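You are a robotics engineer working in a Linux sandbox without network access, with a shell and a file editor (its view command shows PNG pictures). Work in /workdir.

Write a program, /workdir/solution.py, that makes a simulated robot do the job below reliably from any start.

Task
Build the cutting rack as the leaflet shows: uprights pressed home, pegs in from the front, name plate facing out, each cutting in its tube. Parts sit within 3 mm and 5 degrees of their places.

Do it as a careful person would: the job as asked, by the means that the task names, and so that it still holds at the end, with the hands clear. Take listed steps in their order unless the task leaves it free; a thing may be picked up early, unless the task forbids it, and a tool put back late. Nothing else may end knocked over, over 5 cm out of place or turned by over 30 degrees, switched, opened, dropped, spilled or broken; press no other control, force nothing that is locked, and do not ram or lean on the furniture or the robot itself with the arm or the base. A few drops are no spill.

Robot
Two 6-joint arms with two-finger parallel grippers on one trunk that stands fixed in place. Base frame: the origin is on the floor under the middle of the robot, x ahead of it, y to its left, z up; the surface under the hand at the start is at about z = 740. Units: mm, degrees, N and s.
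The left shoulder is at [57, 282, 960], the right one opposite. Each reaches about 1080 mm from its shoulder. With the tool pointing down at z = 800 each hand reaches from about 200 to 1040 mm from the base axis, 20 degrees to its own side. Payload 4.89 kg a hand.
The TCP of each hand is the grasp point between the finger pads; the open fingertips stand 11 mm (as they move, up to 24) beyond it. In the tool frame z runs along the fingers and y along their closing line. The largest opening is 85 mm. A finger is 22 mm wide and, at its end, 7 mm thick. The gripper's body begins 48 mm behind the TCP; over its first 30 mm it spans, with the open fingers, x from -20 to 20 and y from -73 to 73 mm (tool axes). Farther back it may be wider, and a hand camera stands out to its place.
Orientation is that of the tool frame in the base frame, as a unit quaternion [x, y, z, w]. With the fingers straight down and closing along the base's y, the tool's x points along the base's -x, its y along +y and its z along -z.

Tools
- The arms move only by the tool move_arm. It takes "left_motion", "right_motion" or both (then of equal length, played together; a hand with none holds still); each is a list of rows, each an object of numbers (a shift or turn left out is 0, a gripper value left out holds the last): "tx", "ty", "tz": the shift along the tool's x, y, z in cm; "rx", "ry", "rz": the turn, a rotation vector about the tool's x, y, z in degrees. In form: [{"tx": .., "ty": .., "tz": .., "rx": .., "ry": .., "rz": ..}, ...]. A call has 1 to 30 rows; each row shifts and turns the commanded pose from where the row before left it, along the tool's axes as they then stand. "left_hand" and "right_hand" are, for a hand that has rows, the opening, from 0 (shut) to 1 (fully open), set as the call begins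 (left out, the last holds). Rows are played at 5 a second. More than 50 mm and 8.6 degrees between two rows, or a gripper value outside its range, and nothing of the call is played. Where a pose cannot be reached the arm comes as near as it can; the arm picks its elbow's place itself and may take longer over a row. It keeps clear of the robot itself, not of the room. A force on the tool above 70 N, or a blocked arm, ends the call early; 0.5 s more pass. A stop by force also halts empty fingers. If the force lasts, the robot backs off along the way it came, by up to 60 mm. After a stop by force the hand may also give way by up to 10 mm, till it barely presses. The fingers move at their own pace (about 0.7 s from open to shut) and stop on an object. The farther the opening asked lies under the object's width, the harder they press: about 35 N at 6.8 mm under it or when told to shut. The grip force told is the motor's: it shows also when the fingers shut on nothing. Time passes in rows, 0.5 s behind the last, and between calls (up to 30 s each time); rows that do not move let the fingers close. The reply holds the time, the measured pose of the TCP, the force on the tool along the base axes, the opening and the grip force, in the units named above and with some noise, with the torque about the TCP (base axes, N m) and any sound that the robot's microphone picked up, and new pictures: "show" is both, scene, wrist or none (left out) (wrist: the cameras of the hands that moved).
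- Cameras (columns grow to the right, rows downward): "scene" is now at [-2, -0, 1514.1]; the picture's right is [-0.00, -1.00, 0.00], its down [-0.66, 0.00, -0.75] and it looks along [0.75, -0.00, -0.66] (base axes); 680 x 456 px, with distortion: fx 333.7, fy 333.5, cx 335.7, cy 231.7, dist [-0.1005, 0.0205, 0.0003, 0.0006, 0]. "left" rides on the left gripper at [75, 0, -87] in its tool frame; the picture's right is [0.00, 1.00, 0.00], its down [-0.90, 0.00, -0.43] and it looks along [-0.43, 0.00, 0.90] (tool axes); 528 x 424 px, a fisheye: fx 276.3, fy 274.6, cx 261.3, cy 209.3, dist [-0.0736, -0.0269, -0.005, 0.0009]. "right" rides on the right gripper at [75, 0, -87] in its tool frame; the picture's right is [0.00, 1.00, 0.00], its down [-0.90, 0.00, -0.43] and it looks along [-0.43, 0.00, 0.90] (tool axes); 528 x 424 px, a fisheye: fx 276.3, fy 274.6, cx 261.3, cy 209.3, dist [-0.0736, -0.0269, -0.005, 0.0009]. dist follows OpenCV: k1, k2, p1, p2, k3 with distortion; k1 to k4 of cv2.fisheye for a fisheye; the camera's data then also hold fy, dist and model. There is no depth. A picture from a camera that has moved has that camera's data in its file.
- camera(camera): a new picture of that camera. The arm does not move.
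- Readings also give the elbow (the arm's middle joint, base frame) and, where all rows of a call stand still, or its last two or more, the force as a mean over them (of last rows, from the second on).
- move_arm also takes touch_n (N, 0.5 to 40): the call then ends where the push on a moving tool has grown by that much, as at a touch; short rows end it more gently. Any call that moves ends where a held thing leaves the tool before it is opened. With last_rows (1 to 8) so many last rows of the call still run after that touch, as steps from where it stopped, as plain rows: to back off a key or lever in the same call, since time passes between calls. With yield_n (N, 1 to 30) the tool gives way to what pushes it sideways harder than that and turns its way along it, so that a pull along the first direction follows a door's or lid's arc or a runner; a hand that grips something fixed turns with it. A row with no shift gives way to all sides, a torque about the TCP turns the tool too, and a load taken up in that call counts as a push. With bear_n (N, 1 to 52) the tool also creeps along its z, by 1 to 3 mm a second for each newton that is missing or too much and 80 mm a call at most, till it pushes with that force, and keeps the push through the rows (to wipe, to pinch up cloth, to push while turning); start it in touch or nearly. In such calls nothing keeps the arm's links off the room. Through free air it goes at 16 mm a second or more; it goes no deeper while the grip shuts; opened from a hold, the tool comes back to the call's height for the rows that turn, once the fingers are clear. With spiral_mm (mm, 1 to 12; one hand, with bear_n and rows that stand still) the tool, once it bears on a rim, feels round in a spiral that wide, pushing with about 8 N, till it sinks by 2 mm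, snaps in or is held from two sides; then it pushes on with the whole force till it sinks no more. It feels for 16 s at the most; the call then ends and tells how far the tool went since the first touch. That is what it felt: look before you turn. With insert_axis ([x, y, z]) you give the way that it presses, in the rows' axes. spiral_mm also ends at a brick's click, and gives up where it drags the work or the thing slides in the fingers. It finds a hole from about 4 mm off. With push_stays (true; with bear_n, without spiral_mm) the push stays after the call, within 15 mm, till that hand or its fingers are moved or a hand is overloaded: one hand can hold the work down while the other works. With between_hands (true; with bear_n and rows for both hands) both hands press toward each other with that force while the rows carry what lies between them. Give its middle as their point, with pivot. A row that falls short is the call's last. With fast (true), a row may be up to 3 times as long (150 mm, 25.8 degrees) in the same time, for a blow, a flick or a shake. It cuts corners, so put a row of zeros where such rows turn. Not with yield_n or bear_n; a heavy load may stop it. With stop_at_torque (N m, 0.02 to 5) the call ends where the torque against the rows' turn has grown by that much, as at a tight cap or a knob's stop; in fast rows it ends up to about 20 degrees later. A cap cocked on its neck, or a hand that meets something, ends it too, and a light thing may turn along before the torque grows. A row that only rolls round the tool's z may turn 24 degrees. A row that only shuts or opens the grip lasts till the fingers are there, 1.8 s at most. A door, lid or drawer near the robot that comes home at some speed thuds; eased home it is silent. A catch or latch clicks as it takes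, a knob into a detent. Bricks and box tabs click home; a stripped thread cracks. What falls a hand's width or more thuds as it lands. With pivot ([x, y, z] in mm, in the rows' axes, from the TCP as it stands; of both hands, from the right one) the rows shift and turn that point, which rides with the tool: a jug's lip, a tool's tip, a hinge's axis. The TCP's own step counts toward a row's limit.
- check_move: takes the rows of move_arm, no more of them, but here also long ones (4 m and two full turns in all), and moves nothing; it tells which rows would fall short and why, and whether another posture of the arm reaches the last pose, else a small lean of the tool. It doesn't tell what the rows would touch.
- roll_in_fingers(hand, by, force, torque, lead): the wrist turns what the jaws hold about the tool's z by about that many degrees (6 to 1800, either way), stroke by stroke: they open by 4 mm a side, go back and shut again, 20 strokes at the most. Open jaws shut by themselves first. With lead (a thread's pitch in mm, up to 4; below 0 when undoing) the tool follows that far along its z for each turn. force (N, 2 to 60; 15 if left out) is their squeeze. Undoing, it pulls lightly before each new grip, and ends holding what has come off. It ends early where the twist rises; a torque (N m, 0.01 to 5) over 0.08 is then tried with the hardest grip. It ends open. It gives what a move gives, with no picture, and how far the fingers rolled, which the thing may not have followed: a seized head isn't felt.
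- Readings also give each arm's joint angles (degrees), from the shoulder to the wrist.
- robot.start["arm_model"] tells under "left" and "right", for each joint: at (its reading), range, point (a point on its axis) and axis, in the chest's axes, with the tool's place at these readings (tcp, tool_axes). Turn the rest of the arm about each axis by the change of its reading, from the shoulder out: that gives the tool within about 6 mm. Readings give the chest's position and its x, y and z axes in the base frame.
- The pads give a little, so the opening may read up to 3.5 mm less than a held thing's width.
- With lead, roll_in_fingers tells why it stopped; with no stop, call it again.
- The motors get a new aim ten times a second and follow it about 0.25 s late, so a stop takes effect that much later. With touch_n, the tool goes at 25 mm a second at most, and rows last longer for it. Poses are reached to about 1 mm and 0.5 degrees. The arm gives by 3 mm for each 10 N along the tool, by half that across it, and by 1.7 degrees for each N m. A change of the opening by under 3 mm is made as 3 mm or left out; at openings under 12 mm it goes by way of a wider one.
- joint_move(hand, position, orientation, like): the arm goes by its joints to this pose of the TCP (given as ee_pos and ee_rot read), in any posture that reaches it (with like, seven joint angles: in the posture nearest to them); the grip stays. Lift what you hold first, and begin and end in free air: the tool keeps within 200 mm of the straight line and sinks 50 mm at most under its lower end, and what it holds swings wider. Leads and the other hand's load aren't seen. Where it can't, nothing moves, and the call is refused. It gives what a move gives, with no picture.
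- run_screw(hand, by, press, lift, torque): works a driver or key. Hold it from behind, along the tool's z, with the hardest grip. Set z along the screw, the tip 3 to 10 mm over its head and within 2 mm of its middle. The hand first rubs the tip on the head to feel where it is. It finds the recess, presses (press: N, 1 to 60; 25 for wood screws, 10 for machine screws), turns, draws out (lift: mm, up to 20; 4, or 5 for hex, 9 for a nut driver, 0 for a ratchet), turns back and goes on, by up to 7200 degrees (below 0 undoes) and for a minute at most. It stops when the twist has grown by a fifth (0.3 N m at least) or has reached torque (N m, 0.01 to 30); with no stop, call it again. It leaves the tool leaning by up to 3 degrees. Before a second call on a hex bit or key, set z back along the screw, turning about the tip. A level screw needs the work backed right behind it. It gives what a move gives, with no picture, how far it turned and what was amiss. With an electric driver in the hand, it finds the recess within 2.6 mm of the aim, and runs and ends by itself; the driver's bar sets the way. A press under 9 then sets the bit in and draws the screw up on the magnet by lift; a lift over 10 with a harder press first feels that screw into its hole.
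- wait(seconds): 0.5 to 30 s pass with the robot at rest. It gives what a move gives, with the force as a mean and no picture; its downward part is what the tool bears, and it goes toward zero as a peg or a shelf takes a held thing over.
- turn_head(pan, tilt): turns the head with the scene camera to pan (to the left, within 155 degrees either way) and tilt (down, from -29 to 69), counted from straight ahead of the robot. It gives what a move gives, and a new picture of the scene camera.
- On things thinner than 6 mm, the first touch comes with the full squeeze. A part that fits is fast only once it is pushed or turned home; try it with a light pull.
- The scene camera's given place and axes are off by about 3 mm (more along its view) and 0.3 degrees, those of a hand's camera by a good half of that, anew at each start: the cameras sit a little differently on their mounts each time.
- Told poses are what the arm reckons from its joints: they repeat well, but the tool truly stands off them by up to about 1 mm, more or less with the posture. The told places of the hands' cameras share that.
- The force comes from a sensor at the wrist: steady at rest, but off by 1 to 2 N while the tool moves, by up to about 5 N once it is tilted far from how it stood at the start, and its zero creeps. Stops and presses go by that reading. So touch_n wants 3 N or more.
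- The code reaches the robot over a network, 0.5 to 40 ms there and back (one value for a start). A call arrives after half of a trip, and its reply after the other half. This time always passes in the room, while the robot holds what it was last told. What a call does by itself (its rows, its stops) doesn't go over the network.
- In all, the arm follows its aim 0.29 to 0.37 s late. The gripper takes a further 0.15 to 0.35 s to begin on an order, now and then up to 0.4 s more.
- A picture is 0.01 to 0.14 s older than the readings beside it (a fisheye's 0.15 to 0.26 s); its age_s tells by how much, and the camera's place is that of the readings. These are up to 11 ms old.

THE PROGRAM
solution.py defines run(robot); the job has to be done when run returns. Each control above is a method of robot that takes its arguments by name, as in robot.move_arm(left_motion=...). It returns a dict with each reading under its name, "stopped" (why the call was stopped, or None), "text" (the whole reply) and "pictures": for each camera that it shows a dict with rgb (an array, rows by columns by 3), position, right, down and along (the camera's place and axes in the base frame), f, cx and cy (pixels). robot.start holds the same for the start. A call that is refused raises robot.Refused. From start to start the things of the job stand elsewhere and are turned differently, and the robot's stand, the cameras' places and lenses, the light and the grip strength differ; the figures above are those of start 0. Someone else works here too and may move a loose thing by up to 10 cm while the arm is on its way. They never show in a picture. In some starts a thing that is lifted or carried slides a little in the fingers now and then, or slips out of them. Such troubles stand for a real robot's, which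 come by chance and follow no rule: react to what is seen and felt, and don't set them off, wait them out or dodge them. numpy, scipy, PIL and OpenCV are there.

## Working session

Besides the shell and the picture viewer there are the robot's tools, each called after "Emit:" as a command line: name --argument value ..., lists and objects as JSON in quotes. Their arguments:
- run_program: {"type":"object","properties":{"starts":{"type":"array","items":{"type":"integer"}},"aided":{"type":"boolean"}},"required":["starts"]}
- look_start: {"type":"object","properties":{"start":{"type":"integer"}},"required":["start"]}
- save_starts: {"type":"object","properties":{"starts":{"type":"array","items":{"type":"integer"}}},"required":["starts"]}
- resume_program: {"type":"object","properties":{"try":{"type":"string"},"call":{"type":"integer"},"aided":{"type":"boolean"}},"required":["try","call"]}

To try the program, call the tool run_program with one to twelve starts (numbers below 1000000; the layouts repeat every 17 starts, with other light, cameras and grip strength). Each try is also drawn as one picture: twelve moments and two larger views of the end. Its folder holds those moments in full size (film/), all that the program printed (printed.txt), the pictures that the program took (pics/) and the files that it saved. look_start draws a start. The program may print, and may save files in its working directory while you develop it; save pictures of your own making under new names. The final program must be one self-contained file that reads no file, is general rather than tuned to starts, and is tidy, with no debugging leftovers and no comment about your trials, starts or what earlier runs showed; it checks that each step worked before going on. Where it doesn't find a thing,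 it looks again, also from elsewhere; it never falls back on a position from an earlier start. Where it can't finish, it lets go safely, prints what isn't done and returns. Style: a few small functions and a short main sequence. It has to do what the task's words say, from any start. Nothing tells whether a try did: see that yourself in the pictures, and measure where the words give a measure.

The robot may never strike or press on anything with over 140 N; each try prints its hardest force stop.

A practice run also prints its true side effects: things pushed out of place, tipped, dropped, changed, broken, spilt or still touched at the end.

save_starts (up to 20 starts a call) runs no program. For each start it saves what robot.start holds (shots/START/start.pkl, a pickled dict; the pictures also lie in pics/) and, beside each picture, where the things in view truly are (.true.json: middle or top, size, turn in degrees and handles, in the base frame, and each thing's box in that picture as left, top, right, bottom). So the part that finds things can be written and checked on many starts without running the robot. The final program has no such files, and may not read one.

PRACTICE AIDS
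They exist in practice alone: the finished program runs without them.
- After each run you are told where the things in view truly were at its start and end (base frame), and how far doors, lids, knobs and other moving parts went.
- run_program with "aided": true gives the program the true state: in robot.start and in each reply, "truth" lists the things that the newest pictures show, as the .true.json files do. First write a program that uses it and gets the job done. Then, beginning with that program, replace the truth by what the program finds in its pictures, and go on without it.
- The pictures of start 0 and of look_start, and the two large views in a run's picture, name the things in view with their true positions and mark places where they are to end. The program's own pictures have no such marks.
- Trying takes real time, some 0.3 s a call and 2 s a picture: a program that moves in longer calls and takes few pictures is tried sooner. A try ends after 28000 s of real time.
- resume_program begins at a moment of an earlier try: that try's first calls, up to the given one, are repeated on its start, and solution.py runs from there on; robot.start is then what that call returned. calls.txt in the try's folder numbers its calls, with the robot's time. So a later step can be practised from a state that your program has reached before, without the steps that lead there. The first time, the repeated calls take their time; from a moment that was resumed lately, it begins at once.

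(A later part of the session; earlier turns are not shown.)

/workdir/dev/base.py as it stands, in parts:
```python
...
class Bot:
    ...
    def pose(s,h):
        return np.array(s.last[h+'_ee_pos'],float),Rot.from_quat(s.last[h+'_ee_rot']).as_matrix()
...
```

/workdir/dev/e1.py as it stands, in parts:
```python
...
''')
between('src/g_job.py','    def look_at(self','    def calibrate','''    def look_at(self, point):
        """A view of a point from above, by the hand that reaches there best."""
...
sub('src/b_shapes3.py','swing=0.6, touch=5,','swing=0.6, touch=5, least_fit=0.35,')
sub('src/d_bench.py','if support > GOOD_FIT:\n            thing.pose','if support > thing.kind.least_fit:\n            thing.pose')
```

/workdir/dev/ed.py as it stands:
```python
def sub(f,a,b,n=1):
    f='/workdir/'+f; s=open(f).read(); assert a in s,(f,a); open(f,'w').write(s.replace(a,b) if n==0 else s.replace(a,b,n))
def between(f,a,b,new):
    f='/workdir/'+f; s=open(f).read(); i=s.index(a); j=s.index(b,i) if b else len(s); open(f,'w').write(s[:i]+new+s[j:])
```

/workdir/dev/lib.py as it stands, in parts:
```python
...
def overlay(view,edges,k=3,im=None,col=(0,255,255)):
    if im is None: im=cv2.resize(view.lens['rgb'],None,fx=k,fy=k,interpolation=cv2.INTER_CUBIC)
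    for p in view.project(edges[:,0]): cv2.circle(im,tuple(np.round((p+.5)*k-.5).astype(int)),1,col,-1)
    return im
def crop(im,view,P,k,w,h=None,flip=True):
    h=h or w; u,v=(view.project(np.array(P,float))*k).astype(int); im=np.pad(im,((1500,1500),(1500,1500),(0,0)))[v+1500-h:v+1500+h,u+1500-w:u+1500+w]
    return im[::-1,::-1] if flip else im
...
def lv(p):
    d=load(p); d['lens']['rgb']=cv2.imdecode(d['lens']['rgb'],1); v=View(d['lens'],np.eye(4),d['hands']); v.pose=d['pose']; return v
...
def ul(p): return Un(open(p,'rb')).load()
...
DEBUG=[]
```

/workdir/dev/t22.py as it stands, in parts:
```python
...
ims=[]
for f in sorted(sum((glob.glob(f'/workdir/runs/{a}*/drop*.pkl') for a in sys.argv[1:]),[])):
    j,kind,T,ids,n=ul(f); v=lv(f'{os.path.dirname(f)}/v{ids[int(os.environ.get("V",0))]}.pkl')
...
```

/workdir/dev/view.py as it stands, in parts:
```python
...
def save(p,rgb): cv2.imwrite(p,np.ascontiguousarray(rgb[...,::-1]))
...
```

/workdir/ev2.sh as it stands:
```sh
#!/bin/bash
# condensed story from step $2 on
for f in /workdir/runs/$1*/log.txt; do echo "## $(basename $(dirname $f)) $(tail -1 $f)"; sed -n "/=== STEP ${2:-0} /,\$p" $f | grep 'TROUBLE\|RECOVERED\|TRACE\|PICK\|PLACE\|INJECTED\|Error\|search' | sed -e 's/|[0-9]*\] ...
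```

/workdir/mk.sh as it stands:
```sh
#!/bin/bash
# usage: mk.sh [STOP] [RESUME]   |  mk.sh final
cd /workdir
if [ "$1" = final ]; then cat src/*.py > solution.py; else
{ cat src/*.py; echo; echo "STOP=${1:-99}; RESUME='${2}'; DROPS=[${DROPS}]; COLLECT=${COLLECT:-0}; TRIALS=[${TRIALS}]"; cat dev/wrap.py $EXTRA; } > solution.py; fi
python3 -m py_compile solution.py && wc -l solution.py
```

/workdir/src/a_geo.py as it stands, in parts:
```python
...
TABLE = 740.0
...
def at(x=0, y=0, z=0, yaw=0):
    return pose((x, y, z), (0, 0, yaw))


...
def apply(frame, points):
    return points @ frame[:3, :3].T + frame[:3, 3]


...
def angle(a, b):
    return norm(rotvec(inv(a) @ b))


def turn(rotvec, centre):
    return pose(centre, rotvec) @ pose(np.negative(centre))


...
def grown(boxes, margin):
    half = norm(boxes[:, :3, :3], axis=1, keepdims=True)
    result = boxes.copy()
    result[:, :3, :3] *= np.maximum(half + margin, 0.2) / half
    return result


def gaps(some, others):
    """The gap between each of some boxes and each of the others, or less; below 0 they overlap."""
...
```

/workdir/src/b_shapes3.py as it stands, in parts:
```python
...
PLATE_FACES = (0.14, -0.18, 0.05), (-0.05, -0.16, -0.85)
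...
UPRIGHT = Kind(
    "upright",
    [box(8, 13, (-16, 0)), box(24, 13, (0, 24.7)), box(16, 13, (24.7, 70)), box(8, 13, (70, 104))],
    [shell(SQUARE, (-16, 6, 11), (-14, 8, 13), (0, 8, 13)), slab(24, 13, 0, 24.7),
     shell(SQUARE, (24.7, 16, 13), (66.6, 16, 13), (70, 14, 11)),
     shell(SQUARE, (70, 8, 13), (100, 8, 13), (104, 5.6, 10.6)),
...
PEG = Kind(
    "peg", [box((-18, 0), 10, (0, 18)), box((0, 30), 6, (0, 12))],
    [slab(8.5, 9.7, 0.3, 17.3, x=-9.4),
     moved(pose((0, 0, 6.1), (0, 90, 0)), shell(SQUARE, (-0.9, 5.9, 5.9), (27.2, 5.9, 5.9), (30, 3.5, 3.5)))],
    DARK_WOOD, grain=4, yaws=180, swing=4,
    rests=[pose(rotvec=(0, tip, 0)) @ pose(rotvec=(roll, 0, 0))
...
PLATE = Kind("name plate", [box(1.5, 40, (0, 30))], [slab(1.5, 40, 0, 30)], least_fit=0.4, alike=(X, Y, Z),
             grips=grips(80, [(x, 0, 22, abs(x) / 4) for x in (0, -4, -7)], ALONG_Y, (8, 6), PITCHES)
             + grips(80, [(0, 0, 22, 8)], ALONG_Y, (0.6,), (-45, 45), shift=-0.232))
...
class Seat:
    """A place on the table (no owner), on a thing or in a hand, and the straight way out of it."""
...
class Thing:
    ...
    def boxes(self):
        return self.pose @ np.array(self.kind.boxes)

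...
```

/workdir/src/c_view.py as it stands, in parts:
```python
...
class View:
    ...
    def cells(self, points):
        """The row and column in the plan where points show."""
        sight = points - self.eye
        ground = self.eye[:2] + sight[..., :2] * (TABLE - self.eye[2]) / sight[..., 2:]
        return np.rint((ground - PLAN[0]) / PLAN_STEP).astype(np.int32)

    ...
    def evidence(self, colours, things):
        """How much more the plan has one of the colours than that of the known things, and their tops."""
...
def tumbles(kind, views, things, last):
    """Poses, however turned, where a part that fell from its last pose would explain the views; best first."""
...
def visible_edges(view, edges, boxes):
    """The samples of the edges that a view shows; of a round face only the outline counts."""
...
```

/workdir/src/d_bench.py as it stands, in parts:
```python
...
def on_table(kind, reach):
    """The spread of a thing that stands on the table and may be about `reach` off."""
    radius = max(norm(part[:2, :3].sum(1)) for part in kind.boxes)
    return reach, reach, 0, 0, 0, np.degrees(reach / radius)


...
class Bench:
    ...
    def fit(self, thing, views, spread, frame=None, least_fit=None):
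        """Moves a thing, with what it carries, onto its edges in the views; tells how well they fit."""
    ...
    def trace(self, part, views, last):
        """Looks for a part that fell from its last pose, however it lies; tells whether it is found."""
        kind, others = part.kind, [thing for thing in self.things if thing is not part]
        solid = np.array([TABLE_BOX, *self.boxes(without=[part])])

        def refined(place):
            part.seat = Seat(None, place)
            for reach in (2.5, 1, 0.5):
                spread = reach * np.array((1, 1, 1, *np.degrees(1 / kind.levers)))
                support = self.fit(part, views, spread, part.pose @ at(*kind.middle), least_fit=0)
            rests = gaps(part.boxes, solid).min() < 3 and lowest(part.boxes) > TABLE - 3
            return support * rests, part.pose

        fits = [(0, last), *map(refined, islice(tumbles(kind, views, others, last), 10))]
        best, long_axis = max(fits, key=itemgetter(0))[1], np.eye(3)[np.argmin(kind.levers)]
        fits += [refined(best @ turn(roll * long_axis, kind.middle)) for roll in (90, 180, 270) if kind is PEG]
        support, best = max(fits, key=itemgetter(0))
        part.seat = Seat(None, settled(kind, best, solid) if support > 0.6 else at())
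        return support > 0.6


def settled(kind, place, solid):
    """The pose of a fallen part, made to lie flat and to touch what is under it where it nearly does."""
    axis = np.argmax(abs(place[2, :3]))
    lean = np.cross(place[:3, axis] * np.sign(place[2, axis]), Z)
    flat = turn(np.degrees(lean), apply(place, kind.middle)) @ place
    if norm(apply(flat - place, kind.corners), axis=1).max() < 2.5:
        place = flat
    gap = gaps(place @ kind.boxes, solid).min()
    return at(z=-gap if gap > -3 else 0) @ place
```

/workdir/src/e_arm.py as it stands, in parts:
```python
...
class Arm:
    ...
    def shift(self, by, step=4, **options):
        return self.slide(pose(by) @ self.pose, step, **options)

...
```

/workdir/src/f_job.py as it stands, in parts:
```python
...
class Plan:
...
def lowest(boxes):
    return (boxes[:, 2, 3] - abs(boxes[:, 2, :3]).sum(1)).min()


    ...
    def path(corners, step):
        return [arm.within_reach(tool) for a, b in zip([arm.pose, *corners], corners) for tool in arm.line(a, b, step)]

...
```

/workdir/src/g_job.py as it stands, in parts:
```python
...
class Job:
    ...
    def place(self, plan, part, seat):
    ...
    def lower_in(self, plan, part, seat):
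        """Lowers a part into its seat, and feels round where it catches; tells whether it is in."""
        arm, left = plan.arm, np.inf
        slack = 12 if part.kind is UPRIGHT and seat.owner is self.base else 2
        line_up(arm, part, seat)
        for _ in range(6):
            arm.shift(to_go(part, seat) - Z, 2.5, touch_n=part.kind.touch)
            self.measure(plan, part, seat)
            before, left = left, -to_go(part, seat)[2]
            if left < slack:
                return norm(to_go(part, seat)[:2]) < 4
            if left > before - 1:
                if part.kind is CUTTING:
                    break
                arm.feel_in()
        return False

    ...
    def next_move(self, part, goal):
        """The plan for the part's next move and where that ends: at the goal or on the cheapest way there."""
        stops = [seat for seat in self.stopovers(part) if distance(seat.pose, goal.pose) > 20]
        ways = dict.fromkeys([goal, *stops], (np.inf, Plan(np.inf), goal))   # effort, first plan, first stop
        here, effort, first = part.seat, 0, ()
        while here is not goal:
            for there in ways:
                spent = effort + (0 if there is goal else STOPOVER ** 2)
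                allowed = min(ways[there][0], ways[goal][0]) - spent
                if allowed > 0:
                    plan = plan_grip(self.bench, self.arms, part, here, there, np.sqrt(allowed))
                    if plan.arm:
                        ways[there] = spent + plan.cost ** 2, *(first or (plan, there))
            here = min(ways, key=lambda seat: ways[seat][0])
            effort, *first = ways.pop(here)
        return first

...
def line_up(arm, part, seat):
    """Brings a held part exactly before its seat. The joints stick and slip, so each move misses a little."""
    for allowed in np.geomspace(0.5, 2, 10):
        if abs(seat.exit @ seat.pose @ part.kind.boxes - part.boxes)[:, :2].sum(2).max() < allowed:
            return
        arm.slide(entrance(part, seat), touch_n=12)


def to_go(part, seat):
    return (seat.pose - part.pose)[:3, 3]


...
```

```bash
cd /workdir/dev; export OMP_NUM_THREADS=1 OPENBLAS_NUM_THREADS=1; cat > e_.py <<'E'
from ed import *
between('src/d_bench.py','        support, best = max(fits, key=itemgetter(0))\n',None,'''        support, best = max(fits, key=itemgetter(0))
        part.seat = Seat(None, grounded(kind, levelled(kind, best), solid))
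        if angle(part.pose, best) > 12 or self.fit(part, views, on_table(kind, 1)) < support - 0.06:
            part.seat = Seat(None, grounded(kind, best, solid))
        DEBUG.append((support, angle(part.pose, best), np.degrees(np.arccos(abs(best[2, :3]).max()))))
        if support < 0.6:
            part.seat = Seat(None, at())
        return support >= 0.6


def levelled(kind, place):
    """The nearest pose in which a part lies square on one of its sides."""
    axis = np.argmax(abs(place[2, :3]))
    lean = np.cross(place[:3, axis] * np.sign(place[2, axis]), Z)
    return turn(np.degrees(lean), apply(place, kind.middle)) @ place


def grounded(kind, place, solid):
    """The pose of a part, made to touch what is under it where it nearly does."""
    gap = gaps(place @ kind.boxes, solid).min()
    return at(z=-gap if abs(gap) < 3 else 0) @ place


''')
sub('src/g_job.py','''        slack = 12 if part.kind is UPRIGHT and seat.owner is self.base else 2
        line_up(arm, part, seat)
''','''        slack = 12 if part.kind is UPRIGHT and seat.owner is self.base else 2
        line_up(arm, part, seat)
        if seat.owner is None:
            arm.shift(to_go(part, seat) - 6 * Z, 1.5, touch_n=4)
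            return True
''')
sub('src/g_job.py','''                if allowed > 0:
''','''                unsure = part.kind is PEG and here.pose[2, 3] > TABLE + 0.5   # only a flat peg is measured finely
                if allowed > 0 and not (unsure and there is goal):
''')
E
python3 e_.py
cat > t31.py <<'E'
from lib import *
from multiprocessing import Pool
def one(f):
    d=os.path.dirname(f); DEBUG.clear()
    if 'drop' in f:
        j,kind,T,ids,n=ul(f); b=j.bench
        L=[l for l in open(d+'/log.txt') if 'INJECTED' in l and int(l[1:].split('|')[0])<n][-1].split(); T=pose([*map(float,L[-7:-4])],[*map(float,L[-3:])]); p=Thing(kind,Seat(None,at())); b.things.append(p)
    else: b,p,ids,T=ul(f)
    r=b.trace(p,[lv(f'{d}/v{i}.pkl') for i in ids],T); s,a,t=DEBUG[-1]
    return f"{f[14:-4].replace('start','')} {p.kind.name[:4]} {s:.2f} tilt {t:.1f} {'FLAT' if a>.01 else ''} z {lowest(p.boxes)-TABLE:.1f}"
fs=sorted(sum((glob.glob(f'/workdir/runs/{a}*/drop*.pkl')+glob.glob(f'/workdir/runs/{a}*/t[0-9]*.pkl') for a in sys.argv[1:]),[]))
with Pool(2) as P: R=P.map(one,fs,1)
for i in range(0,len(R),2): print(*(f'{r:60}' for r in R[i:i+2]))
E
python3 -W ignore t31.py 026 027 028 039
```

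```text
026_102/drop0 upri 0.88 tilt 0.2 FLAT z 9.8                  026_102/drop1 upri 0.86 tilt 1.9  z 6.9                     
026_103/drop0 upri 0.82 tilt 0.3 FLAT z 24.0                 026_103/drop1 upri 0.74 tilt 10.7  z -0.0                   
026_104/drop0 upri 0.86 tilt 0.2 FLAT z 24.0                 026_104/drop1 upri 0.84 tilt 0.1 FLAT z 14.6                
026_105/drop0 upri 0.82 tilt 15.2  z 15.0                    026_105/drop1 upri 0.82 tilt 0.2 FLAT z 24.0                
026_106/drop0 upri 0.67 tilt 11.0  z -0.0                    026_106/drop1 upri 0.77 tilt 0.5 FLAT z 24.0                
027_107/drop2 dark 0.97 tilt 0.0 FLAT z 12.0                 027_107/drop3 gree 0.97 tilt 13.3  z 11.3                   
027_108/drop2 dark 0.93 tilt 2.7  z -0.0                     027_108/drop3 gree 0.98 tilt 0.6 FLAT z 12.0                
027_109/drop2 dark 0.89 tilt 1.0 FLAT z 12.0                 027_109/drop3 gree 0.95 tilt 0.7 FLAT z 12.0                
027_110/drop2 dark 0.82 tilt 1.0 FLAT z 12.0                 027_110/drop3 gree 0.78 tilt 3.0  z 7.8                     
028_111/drop4 peg 0.50 tilt 32.3  z -740.0                   028_111/drop5 peg 0.82 tilt 2.2  z 3.5                      
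028_111/drop6 name 0.86 tilt 0.2 FLAT z 12.3                 028_113/drop4 peg 0.84 tilt 13.8  z -0.0                    
028_113/drop5 peg 0.80 tilt 12.8  z -0.0                     028_113/drop6 name 0.91 tilt 1.9 FLAT z 20.0                
028_114/drop4 peg 0.91 tilt 7.4  z -0.0                      028_114/drop5 peg 0.90 tilt 11.5  z -0.0                    
028_114/drop6 name 0.42 tilt 13.3  z -740.0                  028_116/drop4 peg 0.79 tilt 7.7  z 0.4                      
028_116/drop6 name 0.95 tilt 0.7 FLAT z 0.0                  039_113/t261 gree 0.91 tilt 0.3 FLAT z 12.0                 
039_113/t365 peg 0.82 tilt 10.9  z 0.0                       039_113/t497 peg 0.85 tilt 8.6  z 0.0                       
039_113/t613 peg 0.86 tilt 7.2  z -0.0                       039_113/t758 name 0.00 tilt 0.2 FLAT z -740.0               
039_113/t773 name 0.00 tilt 0.2 FLAT z -740.0                039_113/t790 name 0.00 tilt 0.2 FLAT z -740.0               
039_113/t805 name 0.51 tilt 40.1  z -740.0                   039_113/t820 name 0.90 tilt 0.5 FLAT z 0.0                  
039_114/t326 peg 0.82 tilt 10.4  z -0.0                      039_114/t438 peg 0.87 tilt 2.2 FLAT z 0.0                   
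039_114/t478 peg 0.88 tilt 5.0  z 2.3                        039_114/t554 peg 0.82 tilt 7.2  z 1.2                       
039_114/t630 peg 0.76 tilt 5.8  z 1.9                        039_116/t313 peg 0.56 tilt 34.8  z -740.0                   
039_116/t328 peg 0.58 tilt 45.6  z -740.0                    039_116/t343 peg 0.64 tilt 42.3  z -0.0                     
039_116/t382 peg 0.77 tilt 11.4  z 0.0                       039_116/t509 name 0.91 tilt 0.3 FLAT z 0.0                  
```

```bash
cd /workdir/dev; cat > e_.py <<'E'
from ed import *
between('src/d_bench.py','        support, best = max(fits, key=itemgetter(0))\n','def levelled','''        support, best = max(fits, key=itemgetter(0))
        if support < (0.7 if kind is PEG else 0.6):
            part.seat = Seat(None, at())
            return False
        part.seat = Seat(None, grounded(kind, levelled(kind, best), solid))
        if angle(part.pose, best) > 12 or self.fit(part, views, on_table(kind, 1)) < support - 0.06:
            part.seat = Seat(None, grounded(kind, best, solid))
        return True


''')
E
python3 e_.py; cd ..; DROPS=0,1,2,3 ./mk.sh 4
```

```text
1493 solution.py
```

Emit:
run_program --starts '[102,103,105,106,107]'

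```text
start 102: the program ran to its end; ended at 546 s after 373 calls; force stops 0; side effects: none; picture: runs/040_start102/film.png
truly, at the start (base frame, mm): rack base middle [846.0, 56.0, 756.0], turned -93.0 degrees; locking peg middle [785.0, 388.0, 749.0], turned -108.0 degrees; locking peg middle [818.0, 463.0, 749.0], turned -63.0 degrees; dark rail middle [720.0, 54.0, 756.0], turned -93.0 degrees; green rail middle [988.0, 46.0, 756.0], turned -90.0 degrees; rooting tube middle [752.0, 315.0, 808.0], turned -90.0 degrees; pothos cutting middle [818.0, -329.0, 812.0], turned -107.0 degrees; rooting tube middle [807.0, 315.0, 808.0], turned -90.0 degrees; inch plant cutting middle [1016.0, 458.0, 812.0], turned -85.0 degrees; rooting tube middle [862.0, 316.0, 808.0], turned -90.0 degrees; coleus cutting middle [897.0, 447.0, 812.0], turned -85.0 degrees; rooting tube middle [745.0, -208.0, 808.0], turned -94.0 degrees; pothos cutting middle [933.0, -364.0, 812.0], turned -107.0 degrees; rooting tube middle [800.0, -212.0, 808.0], turned -94.0 degrees; inch plant cutting middle [956.0, 452.0, 812.0], turned -85.0 degrees; rooting tube middle [854.0, -216.0, 808.0], turned -94.0 degrees
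truly, at the end (base frame, mm): rack base middle [846.0, 56.0, 756.0], turned -93.0 degrees; locking peg middle [785.0, 388.0, 749.0], turned -108.0 degrees; locking peg middle [818.0, 463.0, 749.0], turned -63.0 degrees; dark rail middle [851.0, 56.0, 793.0], turned -92.0 degrees; green rail middle [851.0, 56.0, 838.0], turned -92.0 degrees; rooting tube middle [752.0, 315.0, 808.0], turned -90.0 degrees; pothos cutting middle [818.0, -329.0, 812.0], turned -107.0 degrees; rooting tube middle [807.0, 315.0, 808.0], turned -90.0 degrees; inch plant cutting middle [1016.0, 458.0, 812.0], turned -85.0 degrees; rooting tube middle [862.0, 316.0, 808.0], turned -90.0 degrees; coleus cutting middle [897.0, 447.0, 812.0], turned -85.0 degrees; rooting tube middle [745.0, -208.0, 808.0], turned -94.0 degrees; pothos cutting middle [933.0, -364.0, 812.0], turned -107.0 degrees; rooting tube middle [799.0, -212.0, 808.0], turned -94.0 degrees; inch plant cutting middle [956.0, 452.0, 812.0], turned -85.0 degrees; rooting tube middle [854.0, -216.0, 808.0], turned -94.0 degrees
A move ended early: injected drop; trying again
A move ended early: injected drop; trying again
A move ended early: injected drop; trying again
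A move ended early: injected drop; trying again

start 103: the program ran to its end; ended at 383 s after 220 calls; force stops 0; side effects: none; picture: runs/040_start103/film.png
truly, at the start (base frame, mm): rack base middle [811.0, 62.0, 756.0], turned -95.0 degrees; locking peg middle [744.0, 402.0, 749.0], turned 42.0 degrees; locking peg middle [656.0, 381.0, 749.0], turned -87.0 degrees; dark rail middle [705.0, 62.0, 756.0], turned -90.0 degrees; green rail middle [977.0, 16.0, 756.0], turned -94.0 degrees; rooting tube middle [654.0, 314.0, 808.0], turned -89.0 degrees; pothos cutting middle [751.0, -376.0, 812.0], turned -70.0 degrees; rooting tube middle [709.0, 315.0, 808.0], turned -89.0 degrees; inch plant cutting middle [947.0, 463.0, 812.0], turned -70.0 degrees; rooting tube middle [764.0, 316.0, 808.0], turned -89.0 degrees; coleus cutting middle [834.0, 422.0, 812.0], turned -70.0 degrees; rooting tube middle [663.0, -206.0, 808.0], turned -94.0 degrees; pothos cutting middle [863.0, -334.0, 812.0], turned -70.0 degrees; rooting tube middle [718.0, -210.0, 808.0], turned -94.0 degrees; inch plant cutting middle [890.0, 442.0, 812.0], turned -70.0 degrees; rooting tube middle [773.0, -215.0, 808.0], turned -94.0 degrees
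truly, at the end (base frame, mm): rack base middle [811.0, 62.0, 756.0], turned -95.0 degrees; locking peg middle [744.0, 402.0, 749.0], turned 42.0 degrees; locking peg middle [656.0, 381.0, 749.0], turned -87.0 degrees; dark rail middle [743.0, 61.0, 754.0], turned -95.0 degrees; green rail middle [977.0, 16.0, 756.0], turned -94.0 degrees; rooting tube middle [656.0, 322.0, 808.0], turned -91.0 degrees; pothos cutting middle [751.0, -376.0, 812.0], turned -70.0 degrees; rooting tube middle [711.0, 321.0, 808.0], turned -91.0 degrees; inch plant cutting middle [947.0, 463.0, 812.0], turned -70.0 degrees; rooting tube middle [766.0, 320.0, 808.0], turned -91.0 degrees; coleus cutting middle [834.0, 422.0, 812.0], turned -70.0 degrees; rooting tube middle [663.0, -206.0, 808.0], turned -94.0 degrees; pothos cutting middle [863.0, -334.0, 812.0], turned -70.0 degrees; rooting tube middle [718.0, -210.0, 808.0], turned -94.0 degrees; inch plant cutting middle [890.0, 442.0, 812.0], turned -70.0 degrees; rooting tube middle [773.0, -215.0, 808.0], turned -94.0 degrees
A move ended early: injected drop; trying again
A move ended early: injected drop; trying again
A move ended early: injected drop; trying again
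Giving up: there is no way to grip the dark rail. Not in place: 1 x dark rail, 1 x green rail, 2 x peg, 1 x name plate, 6 x tube, 6 x cutting

start 105: the program ran to its end; ended at 1289 s after 725 calls; force stops 0; side effects: none; picture: runs/040_start105/film.png
truly, at the start (base frame, mm): rack base middle [770.0, 10.0, 756.0], turned -93.0 degrees; locking peg middle [605.0, 325.0, 749.0], turned 62.0 degrees; locking peg middle [602.0, 419.0, 749.0], turned -72.0 degrees; dark rail middle [659.0, 10.0, 756.0], turned -89.0 degrees; green rail middle [929.0, -6.0, 756.0], turned -96.0 degrees; rooting tube middle [681.0, 267.0, 808.0], turned -91.0 degrees; pothos cutting middle [820.0, -364.0, 812.0], turned -111.0 degrees; rooting tube middle [736.0, 267.0, 808.0], turned -91.0 degrees; inch plant cutting middle [841.0, 370.0, 812.0], turned -118.0 degrees; rooting tube middle [791.0, 266.0, 808.0], turned -91.0 degrees; coleus cutting middle [735.0, 426.0, 812.0], turned -118.0 degrees; rooting tube middle [616.0, -263.0, 808.0], turned -86.0 degrees; pothos cutting middle [933.0, -406.0, 812.0], turned -111.0 degrees; rooting tube middle [671.0, -259.0, 808.0], turned -86.0 degrees; inch plant cutting middle [788.0, 398.0, 812.0], turned -118.0 degrees; rooting tube middle [726.0, -256.0, 808.0], turned -86.0 degrees
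truly, at the end (base frame, mm): rack base middle [770.0, 10.0, 756.0], turned -93.0 degrees; locking peg middle [605.0, 325.0, 749.0], turned 62.0 degrees; locking peg middle [602.0, 419.0, 749.0], turned -72.0 degrees; dark rail middle [773.0, 9.0, 782.0], turned -92.0 degrees; green rail middle [929.0, -6.0, 756.0], turned -96.0 degrees; rooting tube middle [681.0, 267.0, 808.0], turned -91.0 degrees; pothos cutting middle [820.0, -364.0, 812.0], turned -111.0 degrees; rooting tube middle [736.0, 267.0, 808.0], turned -91.0 degrees; inch plant cutting middle [841.0, 370.0, 812.0], turned -118.0 degrees; rooting tube middle [791.0, 266.0, 808.0], turned -91.0 degrees; coleus cutting middle [735.0, 426.0, 812.0], turned -118.0 degrees; rooting tube middle [615.0, -248.0, 808.0], turned -89.0 degrees; pothos cutting middle [933.0, -406.0, 812.0], turned -111.0 degrees; rooting tube middle [670.0, -247.0, 808.0], turned -89.0 degrees; inch plant cutting middle [788.0, 398.0, 812.0], turned -118.0 degrees; rooting tube middle [726.0, -246.0, 808.0], turned -89.0 degrees
A move ended early: injected drop; trying again
step failed: the upright is lost
A move ended early: injected drop; trying again
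A move ended early: injected drop; trying again
The dark rail is not seen in its place; trying again
solution.py:413: RuntimeWarning: invalid value encountered in cast
  return np.rint((ground - PLAN[0]) / PLAN_STEP).astype(np.int32)
Giving up: the dark rail is lost. Not in place: 1 x upright, 1 x dark rail, 1 x green rail, 2 x peg, 1 x name plate, 6 x tube, 6 x cutting

start 106: the program ran to its end; ended at 1810 s after 984 calls; force stops 0; side effects: none; picture: runs/040_start106/film.png
truly, at the start (base frame, mm): rack base middle [779.0, 85.0, 756.0], turned -90.0 degrees; locking peg middle [617.0, 441.0, 749.0], turned -91.0 degrees; locking peg middle [606.0, 504.0, 749.0], turned -37.0 degrees; dark rail middle [655.0, 90.0, 756.0], turned -91.0 degrees; green rail middle [882.0, 107.0, 756.0], turned -90.0 degrees; rooting tube middle [629.0, 357.0, 808.0], turned -88.0 degrees; pothos cutting middle [715.0, -334.0, 812.0], turned -58.0 degrees; rooting tube middle [684.0, 359.0, 808.0], turned -88.0 degrees; inch plant cutting middle [832.0, 533.0, 812.0], turned -71.0 degrees; rooting tube middle [739.0, 361.0, 808.0], turned -88.0 degrees; coleus cutting middle [719.0, 493.0, 812.0], turned -71.0 degrees; rooting tube middle [620.0, -164.0, 808.0], turned -91.0 degrees; pothos cutting middle [816.0, -270.0, 812.0], turned -58.0 degrees; rooting tube middle [675.0, -166.0, 808.0], turned -91.0 degrees; inch plant cutting middle [776.0, 513.0, 812.0], turned -71.0 degrees; rooting tube middle [730.0, -167.0, 808.0], turned -91.0 degrees
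truly, at the end (base frame, mm): rack base middle [779.0, 85.0, 756.0], turned -90.0 degrees; locking peg middle [617.0, 441.0, 749.0], turned -91.0 degrees; locking peg middle [606.0, 504.0, 749.0], turned -37.0 degrees; dark rail middle [784.0, 85.0, 782.0], turned -90.0 degrees; green rail middle [884.0, 107.0, 756.0], turned -90.0 degrees; rooting tube middle [629.0, 357.0, 808.0], turned -88.0 degrees; pothos cutting middle [715.0, -334.0, 812.0], turned -58.0 degrees; rooting tube middle [684.0, 359.0, 808.0], turned -88.0 degrees; inch plant cutting middle [832.0, 533.0, 812.0], turned -71.0 degrees; rooting tube middle [739.0, 361.0, 808.0], turned -88.0 degrees; coleus cutting middle [719.0, 493.0, 812.0], turned -71.0 degrees; rooting tube middle [628.0, -140.0, 808.0], turned -96.0 degrees; pothos cutting middle [816.0, -270.0, 812.0], turned -58.0 degrees; rooting tube middle [683.0, -146.0, 808.0], turned -95.0 degrees; inch plant cutting middle [776.0, 513.0, 812.0], turned -71.0 degrees; rooting tube middle [739.0, -151.0, 808.0], turned -95.0 degrees
A move ended early: injected drop; trying again
step failed: there is no way to grip the upright
A move ended early: injected drop; trying again
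A move ended early: injected drop; trying again
A move ended early: injected drop; trying again
The base is not where it was; trying again
The base is not where it was; trying again
The base is not where it was; trying again
The base is not where it was; trying again
The base is not where it was; trying again
The base is not where it was; trying again
The base is not where it was; trying again
The base is not where it was; trying again
The base is not where it was; trying again
The base is not where it was; trying again
The base is not where it was; trying again
Giving up: the green rail could not be put in its place. Not in place: 1 x upright, 1 x green rail, 2 x peg, 1 x name plate, 6 x tube, 6 x cutting

start 107: the program ran to its end; ended at 577 s after 238 calls; force stops 0; side effects: none; picture: runs/040_start107/film.png
truly, at the start (base frame, mm): rack base middle [771.0, 163.0, 756.0], turned -92.0 degrees; locking peg middle [621.0, 490.0, 749.0], turned -91.0 degrees; locking peg middle [597.0, 560.0, 749.0], turned -66.0 degrees; dark rail middle [672.0, 149.0, 756.0], turned -91.0 degrees; green rail middle [880.0, 150.0, 756.0], turned -90.0 degrees; rooting tube middle [615.0, 415.0, 808.0], turned -89.0 degrees; pothos cutting middle [789.0, -209.0, 812.0], turned -90.0 degrees; rooting tube middle [670.0, 416.0, 808.0], turned -89.0 degrees; inch plant cutting middle [818.0, 515.0, 812.0], turned -102.0 degrees; rooting tube middle [725.0, 418.0, 808.0], turned -89.0 degrees; coleus cutting middle [701.0, 541.0, 812.0], turned -102.0 degrees; rooting tube middle [617.0, -118.0, 808.0], turned -86.0 degrees; pothos cutting middle [909.0, -210.0, 812.0], turned -90.0 degrees; rooting tube middle [672.0, -114.0, 808.0], turned -86.0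 degrees; inch plant cutting middle [760.0, 528.0, 812.0], turned -102.0 degrees; rooting tube middle [727.0, -110.0, 808.0], turned -86.0 degrees
truly, at the end (base frame, mm): rack base middle [771.0, 163.0, 756.0], turned -92.0 degrees; locking peg middle [622.0, 490.0, 749.0], turned -93.0 degrees; locking peg middle [597.0, 560.0, 749.0], turned -66.0 degrees; dark rail middle [676.0, 150.0, 756.0], turned -94.0 degrees; green rail middle [880.0, 150.0, 756.0], turned -90.0 degrees; rooting tube middle [615.0, 446.0, 808.0], turned -95.0 degrees; pothos cutting middle [789.0, -209.0, 812.0], turned -90.0 degrees; rooting tube middle [670.0, 441.0, 808.0], turned -94.0 degrees; inch plant cutting middle [818.0, 515.0, 812.0], turned -102.0 degrees; rooting tube middle [726.0, 436.0, 808.0], turned -95.0 degrees; coleus cutting middle [701.0, 541.0, 812.0], turned -102.0 degrees; rooting tube middle [617.0, -118.0, 808.0], turned -86.0 degrees; pothos cutting middle [909.0, -210.0, 812.0], turned -90.0 degrees; rooting tube middle [672.0, -114.0, 808.0], turned -86.0 degrees; inch plant cutting middle [760.0, 528.0, 812.0], turned -102.0 degrees; rooting tube middle [727.0, -110.0, 808.0], turned -86.0 degrees
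A move ended early: injected drop; trying again
A move ended early: injected drop; trying again
Giving up: there is no way to grip the upright. Not in place: 1 x upright, 1 x dark rail, 1 x green rail, 2 x peg, 1 x name plate, 6 x tube, 6 x cutting
```

```bash
cd /workdir; for s in 102 103 105 106 107; do ./ev2.sh 040_start$s 0 100 | grep -v 'injected drop\|PLACE\|TRACE.*False\|search' | head -19; done | cut -c1-100; cat dev/t22.py
```

```text
## 040_start102 [373|546] END real 462
[47 PICK upright [937.1 316.1 770. ] left cost 1.3 w 26 z [0.17, 0.0, -0.98]
[63 INJECTED DROP upright 13 17 860.1 230.7 803.1 / 0.12 -0.46 -2.73
[74 RECOVERED base 859.0 230.5 764.2 / -0.03 0.69 -2.55
[74 PICK upright [ 929.9 -221.3 770. ] right cost 1.3 w 26 z [0.17, -0.01, -0.98]
[91 INJECTED DROP upright 14 18 844.2 -119.9 798.2 / -0.06 0.06 -2.11
[94 TROUBLE in check_hold : the upright has moved in the fingers
[100 RECOVERED tube holder 929.4 -220.3 770.0 / -0.03 -0.02 -3.62
[100 PICK upright [ 929.4 -220.3 770. ] right cost 1.3 w 26 z [0.17, -0.01, -0.98]
[137 PICK dark rail [720. 52.9 752. ] left cost 1.3 w 52 z [-0.0, -0.0, -1.0]
[153 INJECTED DROP dark rail 5 9 776.0 55.7 894.6 / 0.24 0.01 -2.51
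[175 TRACE dark rail True [725. 50.3 756. ] up [-0.0, -0.0, 1.0]
[178 PICK dark rail [725. 50.3 752. ] left cost 1.3 w 52 z [-0.0, 0.0, -1.0]
[278 PICK green rail [988. 44.9 752. ] left cost 15.4 w 52 z [0.2, -0.34, -0.92]
[294 INJECTED DROP green rail 3 14 956.6 46.8 917.3 / -0.06 -0.10 -0.43
[316 TRACE green rail True [979.6 60.1 756. ] up [-0.0, -0.0, 1.0]
[319 PICK green rail [979.6 60.1 752. ] left cost 12.6 w 52 z [0.13, -0.35, -0.93]
## 040_start103 [220|383] END real 334
[47 PICK upright [839.9 317.1 770. ] left cost 0.3 w 26 z [0.0, 0.0, -1.0]
[63 INJECTED DROP upright 5 12 834.8 263.1 794.5 / 0.01 -0.12 -3.10
[93 RECOVERED tube holder 841.2 319.1 770.0 / -0.08 0.25 -1.24
[93 PICK upright [841.2 319.1 770. ] left cost 0.3 w 26 z [-0.0, -0.0, -1.0]
[125 PICK upright [ 848. -220.9 770. ] right cost 0.4 w 26 z [0.0, -0.0, -1.0]
[141 INJECTED DROP upright 0 17 847.4 -220.0 873.1 / -0.17 0.10 -4.63
[146 RECOVERED tube holder 848.1 -220.2 770.0 / -0.18 0.21 -4.54
[146 PICK upright [ 848.1 -220.2 770. ] right cost 0.5 w 26 z [-0.0, -0.0, -1.0]
[181 PICK dark rail [705.1 61.9 752. ] left cost 0.9 w 52 z [-0.0, -0.0, -1.0]
[197 INJECTED DROP dark rail 4 7 741.2 61.9 879.1 / 0.43 -0.18 -5.55
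[219 TRACE dark rail True [743.3 61.5 755.5] up [-0.23, -0.02, 0.97]
## 040_start105 [725|1289] END real 1088
[47 PICK upright [866.3 264.9 770. ] left cost 0.5 w 26 z [0.0, -0.0, -1.0]
[63 INJECTED DROP upright 8 17 783.2 184.1 869.4 / -0.19 0.19 -3.10
[241 TROUBLE in recover : the upright is lost
[241 PICK upright [ 800.6 -251.5 770. ] right cost 0.3 w 26 z [0.0, 0.0, -1.0]
[257 INJECTED DROP upright 2 12 786.5 -215.6 796.4 / -0.18 0.16 0.73
[346 TROUBLE in place : the upright does not go in
[352 RECOVERED tube holder 801.1 -245.0 770.0 / -0.15 0.16 0.80
[352 PICK upright [ 801.1 -245. 770. ] right cost 0.3 w 26 z [-0.0, -0.0, -1.0]
[389 PICK dark rail [658.7 10.2 752. ] right cost 0.8 w 52 z [-0.0, 0.0, -1.0]
[405 INJECTED DROP dark rail 1 4 699.2 9.6 879.0 / -0.09 -0.00 -2.87
[428 TRACE dark rail True [663.5 -3.8 743.7] up [-0.0, 0.0, 1.0]
[432 PICK dark rail [663.5 -3.8 739.7] right cost 9.6 w 52 z [-0.0, 0.0, -1.0]
[545 TROUBLE in place : the dark rail is not seen in its place
[724 TROUBLE in recover : the dark rail is lost
## 040_start106 [984|1810] END real 1551
[47 PICK upright [814.1 363.6 770. ] left cost 0.2 w 26 z [0.0, 0.0, -1.0]
[63 INJECTED DROP upright 7 16 795.7 299.4 794.6 / -0.12 0.39 0.72
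[86 TRACE upright True [704.3 302.3 760.9] up [0.98, -0.01, -0.19]
[86 PICK upright [ 804.7 -168.7 770. ] right cost 0.4 w 26 z [0.0, -0.0, -1.0]
[103 INJECTED DROP upright 5 12 791.3 -115.5 793.8 / 0.24 0.04 -0.64
[193 TROUBLE in place : the upright does not go in
[199 RECOVERED tube holder 812.9 -157.7 770.0 / 0.03 0.11 -5.96
[199 PICK upright [ 812.9 -157.7 770. ] right cost 0.4 w 26 z [-0.0, 0.0, -1.0]
[235 PICK dark rail [655.2 90. 752. ] left cost 0.7 w 52 z [-0.0, -0.0, -1.0]
[251 INJECTED DROP dark rail 2 12 657.7 94.5 832.6 / -0.13 -0.16 -0.47
[273 TRACE dark rail True [658.9 94.8 756. ] up [-0.0, 0.0, 1.0]
[276 PICK dark rail [658.9 94.8 752. ] left cost 0.7 w 52 z [-0.0, 0.0, -1.0]
[373 PICK green rail [882.1 107.2 752. ] left cost 1.2 w 52 z [0.0, -0.0, -1.0]
[389 INJECTED DROP green rail 5 15 881.1 107.5 909.0 / -0.05 0.00 0.28
[411 TRACE green rail True [883.4 107.7 756. ] up [-0.0, 0.0, 1.0]
[414 PICK green rail [883.4 107.7 752. ] left cost 1.2 w 52 z [-0.0, 0.0, -1.0]
[430 TROUBLE in place : the base is not where it was
[462 TRACE green rail True [884.1 107.3 756. ] up [-0.0, 0.0, 1.0]
## 040_start107 [238|577] END real 598
[47 PICK upright [800.5 419.1 770. ] left cost 0.2 w 26 z [0.0, 0.0, -1.0]
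[62 INJECTED DROP upright 0 12 795.7 398.1 797.4 / 0.09 0.31 0.39
[154 TROUBLE in place : the upright does not go in
[160 RECOVERED tube holder 800.5 429.1 770.0 / 0.14 0.09 -5.66
[160 PICK upright [800.5 429.1 770. ] left cost 0.2 w 26 z [-0.0, 0.0, -1.0]
[195 PICK upright [ 802.8 -105.6 770. ] right cost 0.5 w 26 z [0.0, 0.0, -1.0]
[212 INJECTED DROP upright 8 16 780.6 -41.2 794.3 / 0.03 -0.07 -0.14
[237 TRACE upright True [708.2 -51.3 773.8] up [0.98, 0.01, 0.19]
from lib import *
# drop overview: top-down mosaic of the first view of each drop
ims=[]
for f in sorted(sum((glob.glob(f'/workdir/runs/{a}*/drop*.pkl') for a in sys.argv[1:]),[])):
    j,kind,T,ids,n=ul(f); v=lv(f'{os.path.dirname(f)}/v{ids[int(os.environ.get("V",0))]}.pkl')
    im=np.ascontiguousarray(v.lens['rgb'][::-1,::-1]); g=(im/255.)**0.7*255; im=cv2.resize(g.astype(np.uint8),None,fx=.72,fy=.72,interpolation=cv2.INTER_AREA)
    cv2.putText(im,f.split('/')[-2][9:]+f[-9:-4],(5,15),0,.5,(255,255,0),1); ims.append(im)
while len(ims)%4: ims.append(0*ims[0])
from PIL import Image
Image.fromarray(np.vstack([np.hstack(ims[i:i+4]) for i in range(0,len(ims),4)])).save('/workdir/tmp/a.png')
```

```bash
cd /workdir/dev; export OMP_NUM_THREADS=1; cat > t32.py <<'E'
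from lib import *
# first view of trace cases: run/tN ...
ims=[]
for a in sys.argv[1:]:
    r,n=a.split('/'); d=glob.glob(f'/workdir/runs/{r}*')[0]; b,p,ids,T=ul(f'{d}/t{n}.pkl'); v=lv(f'{d}/v{ids[int(os.environ.get("V",0))]}.pkl')
    im=np.ascontiguousarray(v.lens['rgb'][::-1,::-1]); im=((im/255.)**0.7*255).astype(np.uint8)[20:340,70:460].copy()
    cv2.putText(im,a,(5,15),0,.5,(255,255,0),1); ims.append(im)
while len(ims)>4 and len(ims)%4: ims.append(0*ims[0])
save('/workdir/tmp/a.png',np.vstack([np.hstack(ims[i:i+4]) for i in range(0,len(ims),4)]))
E
ls ../runs/040_start105/t*.pkl | head -20 | xargs -n1 basename | tr '\n' ' '; python3 t32.py 040_start103/219 040_start105/$(grep -m1 TRACE ../runs/040_start105/log.txt | cut -d'|' -f1 | tr -d '[') 040_start106/86 040_start107/237
```

```text
t101.pkl t116.pkl t133.pkl t150.pkl t165.pkl t180.pkl t196.pkl t211.pkl t226.pkl t241.pkl t428.pkl t567.pkl t584.pkl t601.pkl t616.pkl t631.pkl t647.pkl t662.pkl t678.pkl t693.pkl 
```

View /workdir/tmp/a.png

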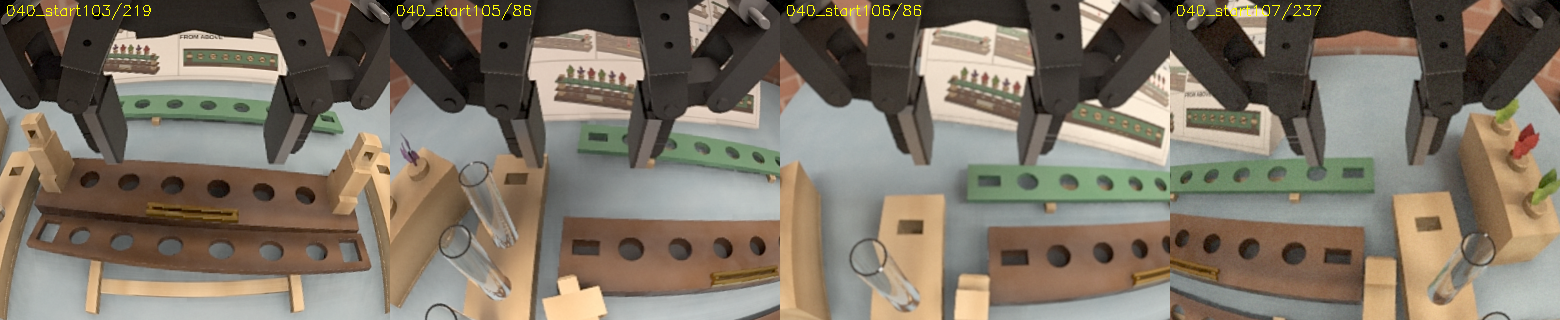

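```bash
cd /workdir/dev; export OMP_NUM_THREADS=1; cat > t33.py <<'E'
from lib import *
# candidates of a trace case
r,n=sys.argv[1].split('/'); d=glob.glob(f'/workdir/runs/{r}*')[0]; b,p,ids,T=ul(f'{d}/t{n}.pkl'); vs=[lv(f'{d}/v{i}.pkl') for i in ids]; kind=p.kind
others=[t for t in b.things if t is not p]; best=[]
for c in islice(tumbles(kind,vs,others,T),10):
    p.seat=Seat(None,c)
    for reach in (2.5,1,.5): s=b.fit(p,vs,reach*np.array((1,1,1,*np.degrees(1/kind.levers))),p.pose@at(*kind.middle),least_fit=0)
    print(apply(c,kind.middle).round(),c[2,:3].round(2),c[:3,np.argmin(kind.levers)].round(2),'-> %.2f'%s); best.append((s,p.pose))
p.pose=max(best,key=itemgetter(0))[1]; ims=[]; ev=[]
for v in vs:
    ims.append(crop(overlay(v,visible_edges(v,p.edges,grown(b.boxes(),-1.5)),1.5),v,apply(p.pose,kind.middle),1.5,150))
    e=v.evidence(PLATE_FACES if kind is PLATE else [kind.colour],others)[0]; c=v.cells(apply(p.pose,kind.middle)); e=np.pad(e,50)[c[0]:c[0]+100,c[1]:c[1]+100][::-1,::-1]
    ev.append(np.dstack([cv2.resize((e*127+128).astype(np.uint8),(300,300),interpolation=0)]*3))
save('/workdir/tmp/a.png',np.vstack([np.hstack(ims),np.hstack(ev)]))
E
python3 -W ignore t33.py 040_start105/86
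```

```text
[688. 190. 782.] [-0.76  0.02 -0.65] [ 0.74  0.19 -0.65] -> 0.28
[689. 191. 786.] [-0.63 -0.33 -0.71] [ 0.69  0.17 -0.71] -> 0.24
[868. 268. 782.] [-0.57 -0.56 -0.61] [ 0.67  0.42 -0.61] -> 0.31
[866. 256. 783.] [0.13 0.8  0.59] [-0.68 -0.44  0.59] -> 0.20
[869. 263. 774.] [-0.87  0.02 -0.5 ] [ 0.74  0.45 -0.5 ] -> 0.26
[687. 184. 790.] [ 0.68 -0.11  0.72] [-0.69 -0.08  0.72] -> 0.26
[865. 256. 784.] [ 0.48 -0.64  0.6 ] [-0.67 -0.44  0.6 ] -> 0.31
[685. 185. 775.] [-0.86  0.05 -0.51] [ 0.86  0.06 -0.51] -> 0.26
[858. 251. 786.] [-0.35  0.64  0.68] [-0.6  -0.42  0.68] -> 0.35
[874. 266. 781.] [-0.77  0.11 -0.63] [ 0.59  0.5  -0.63] -> 0.30
```

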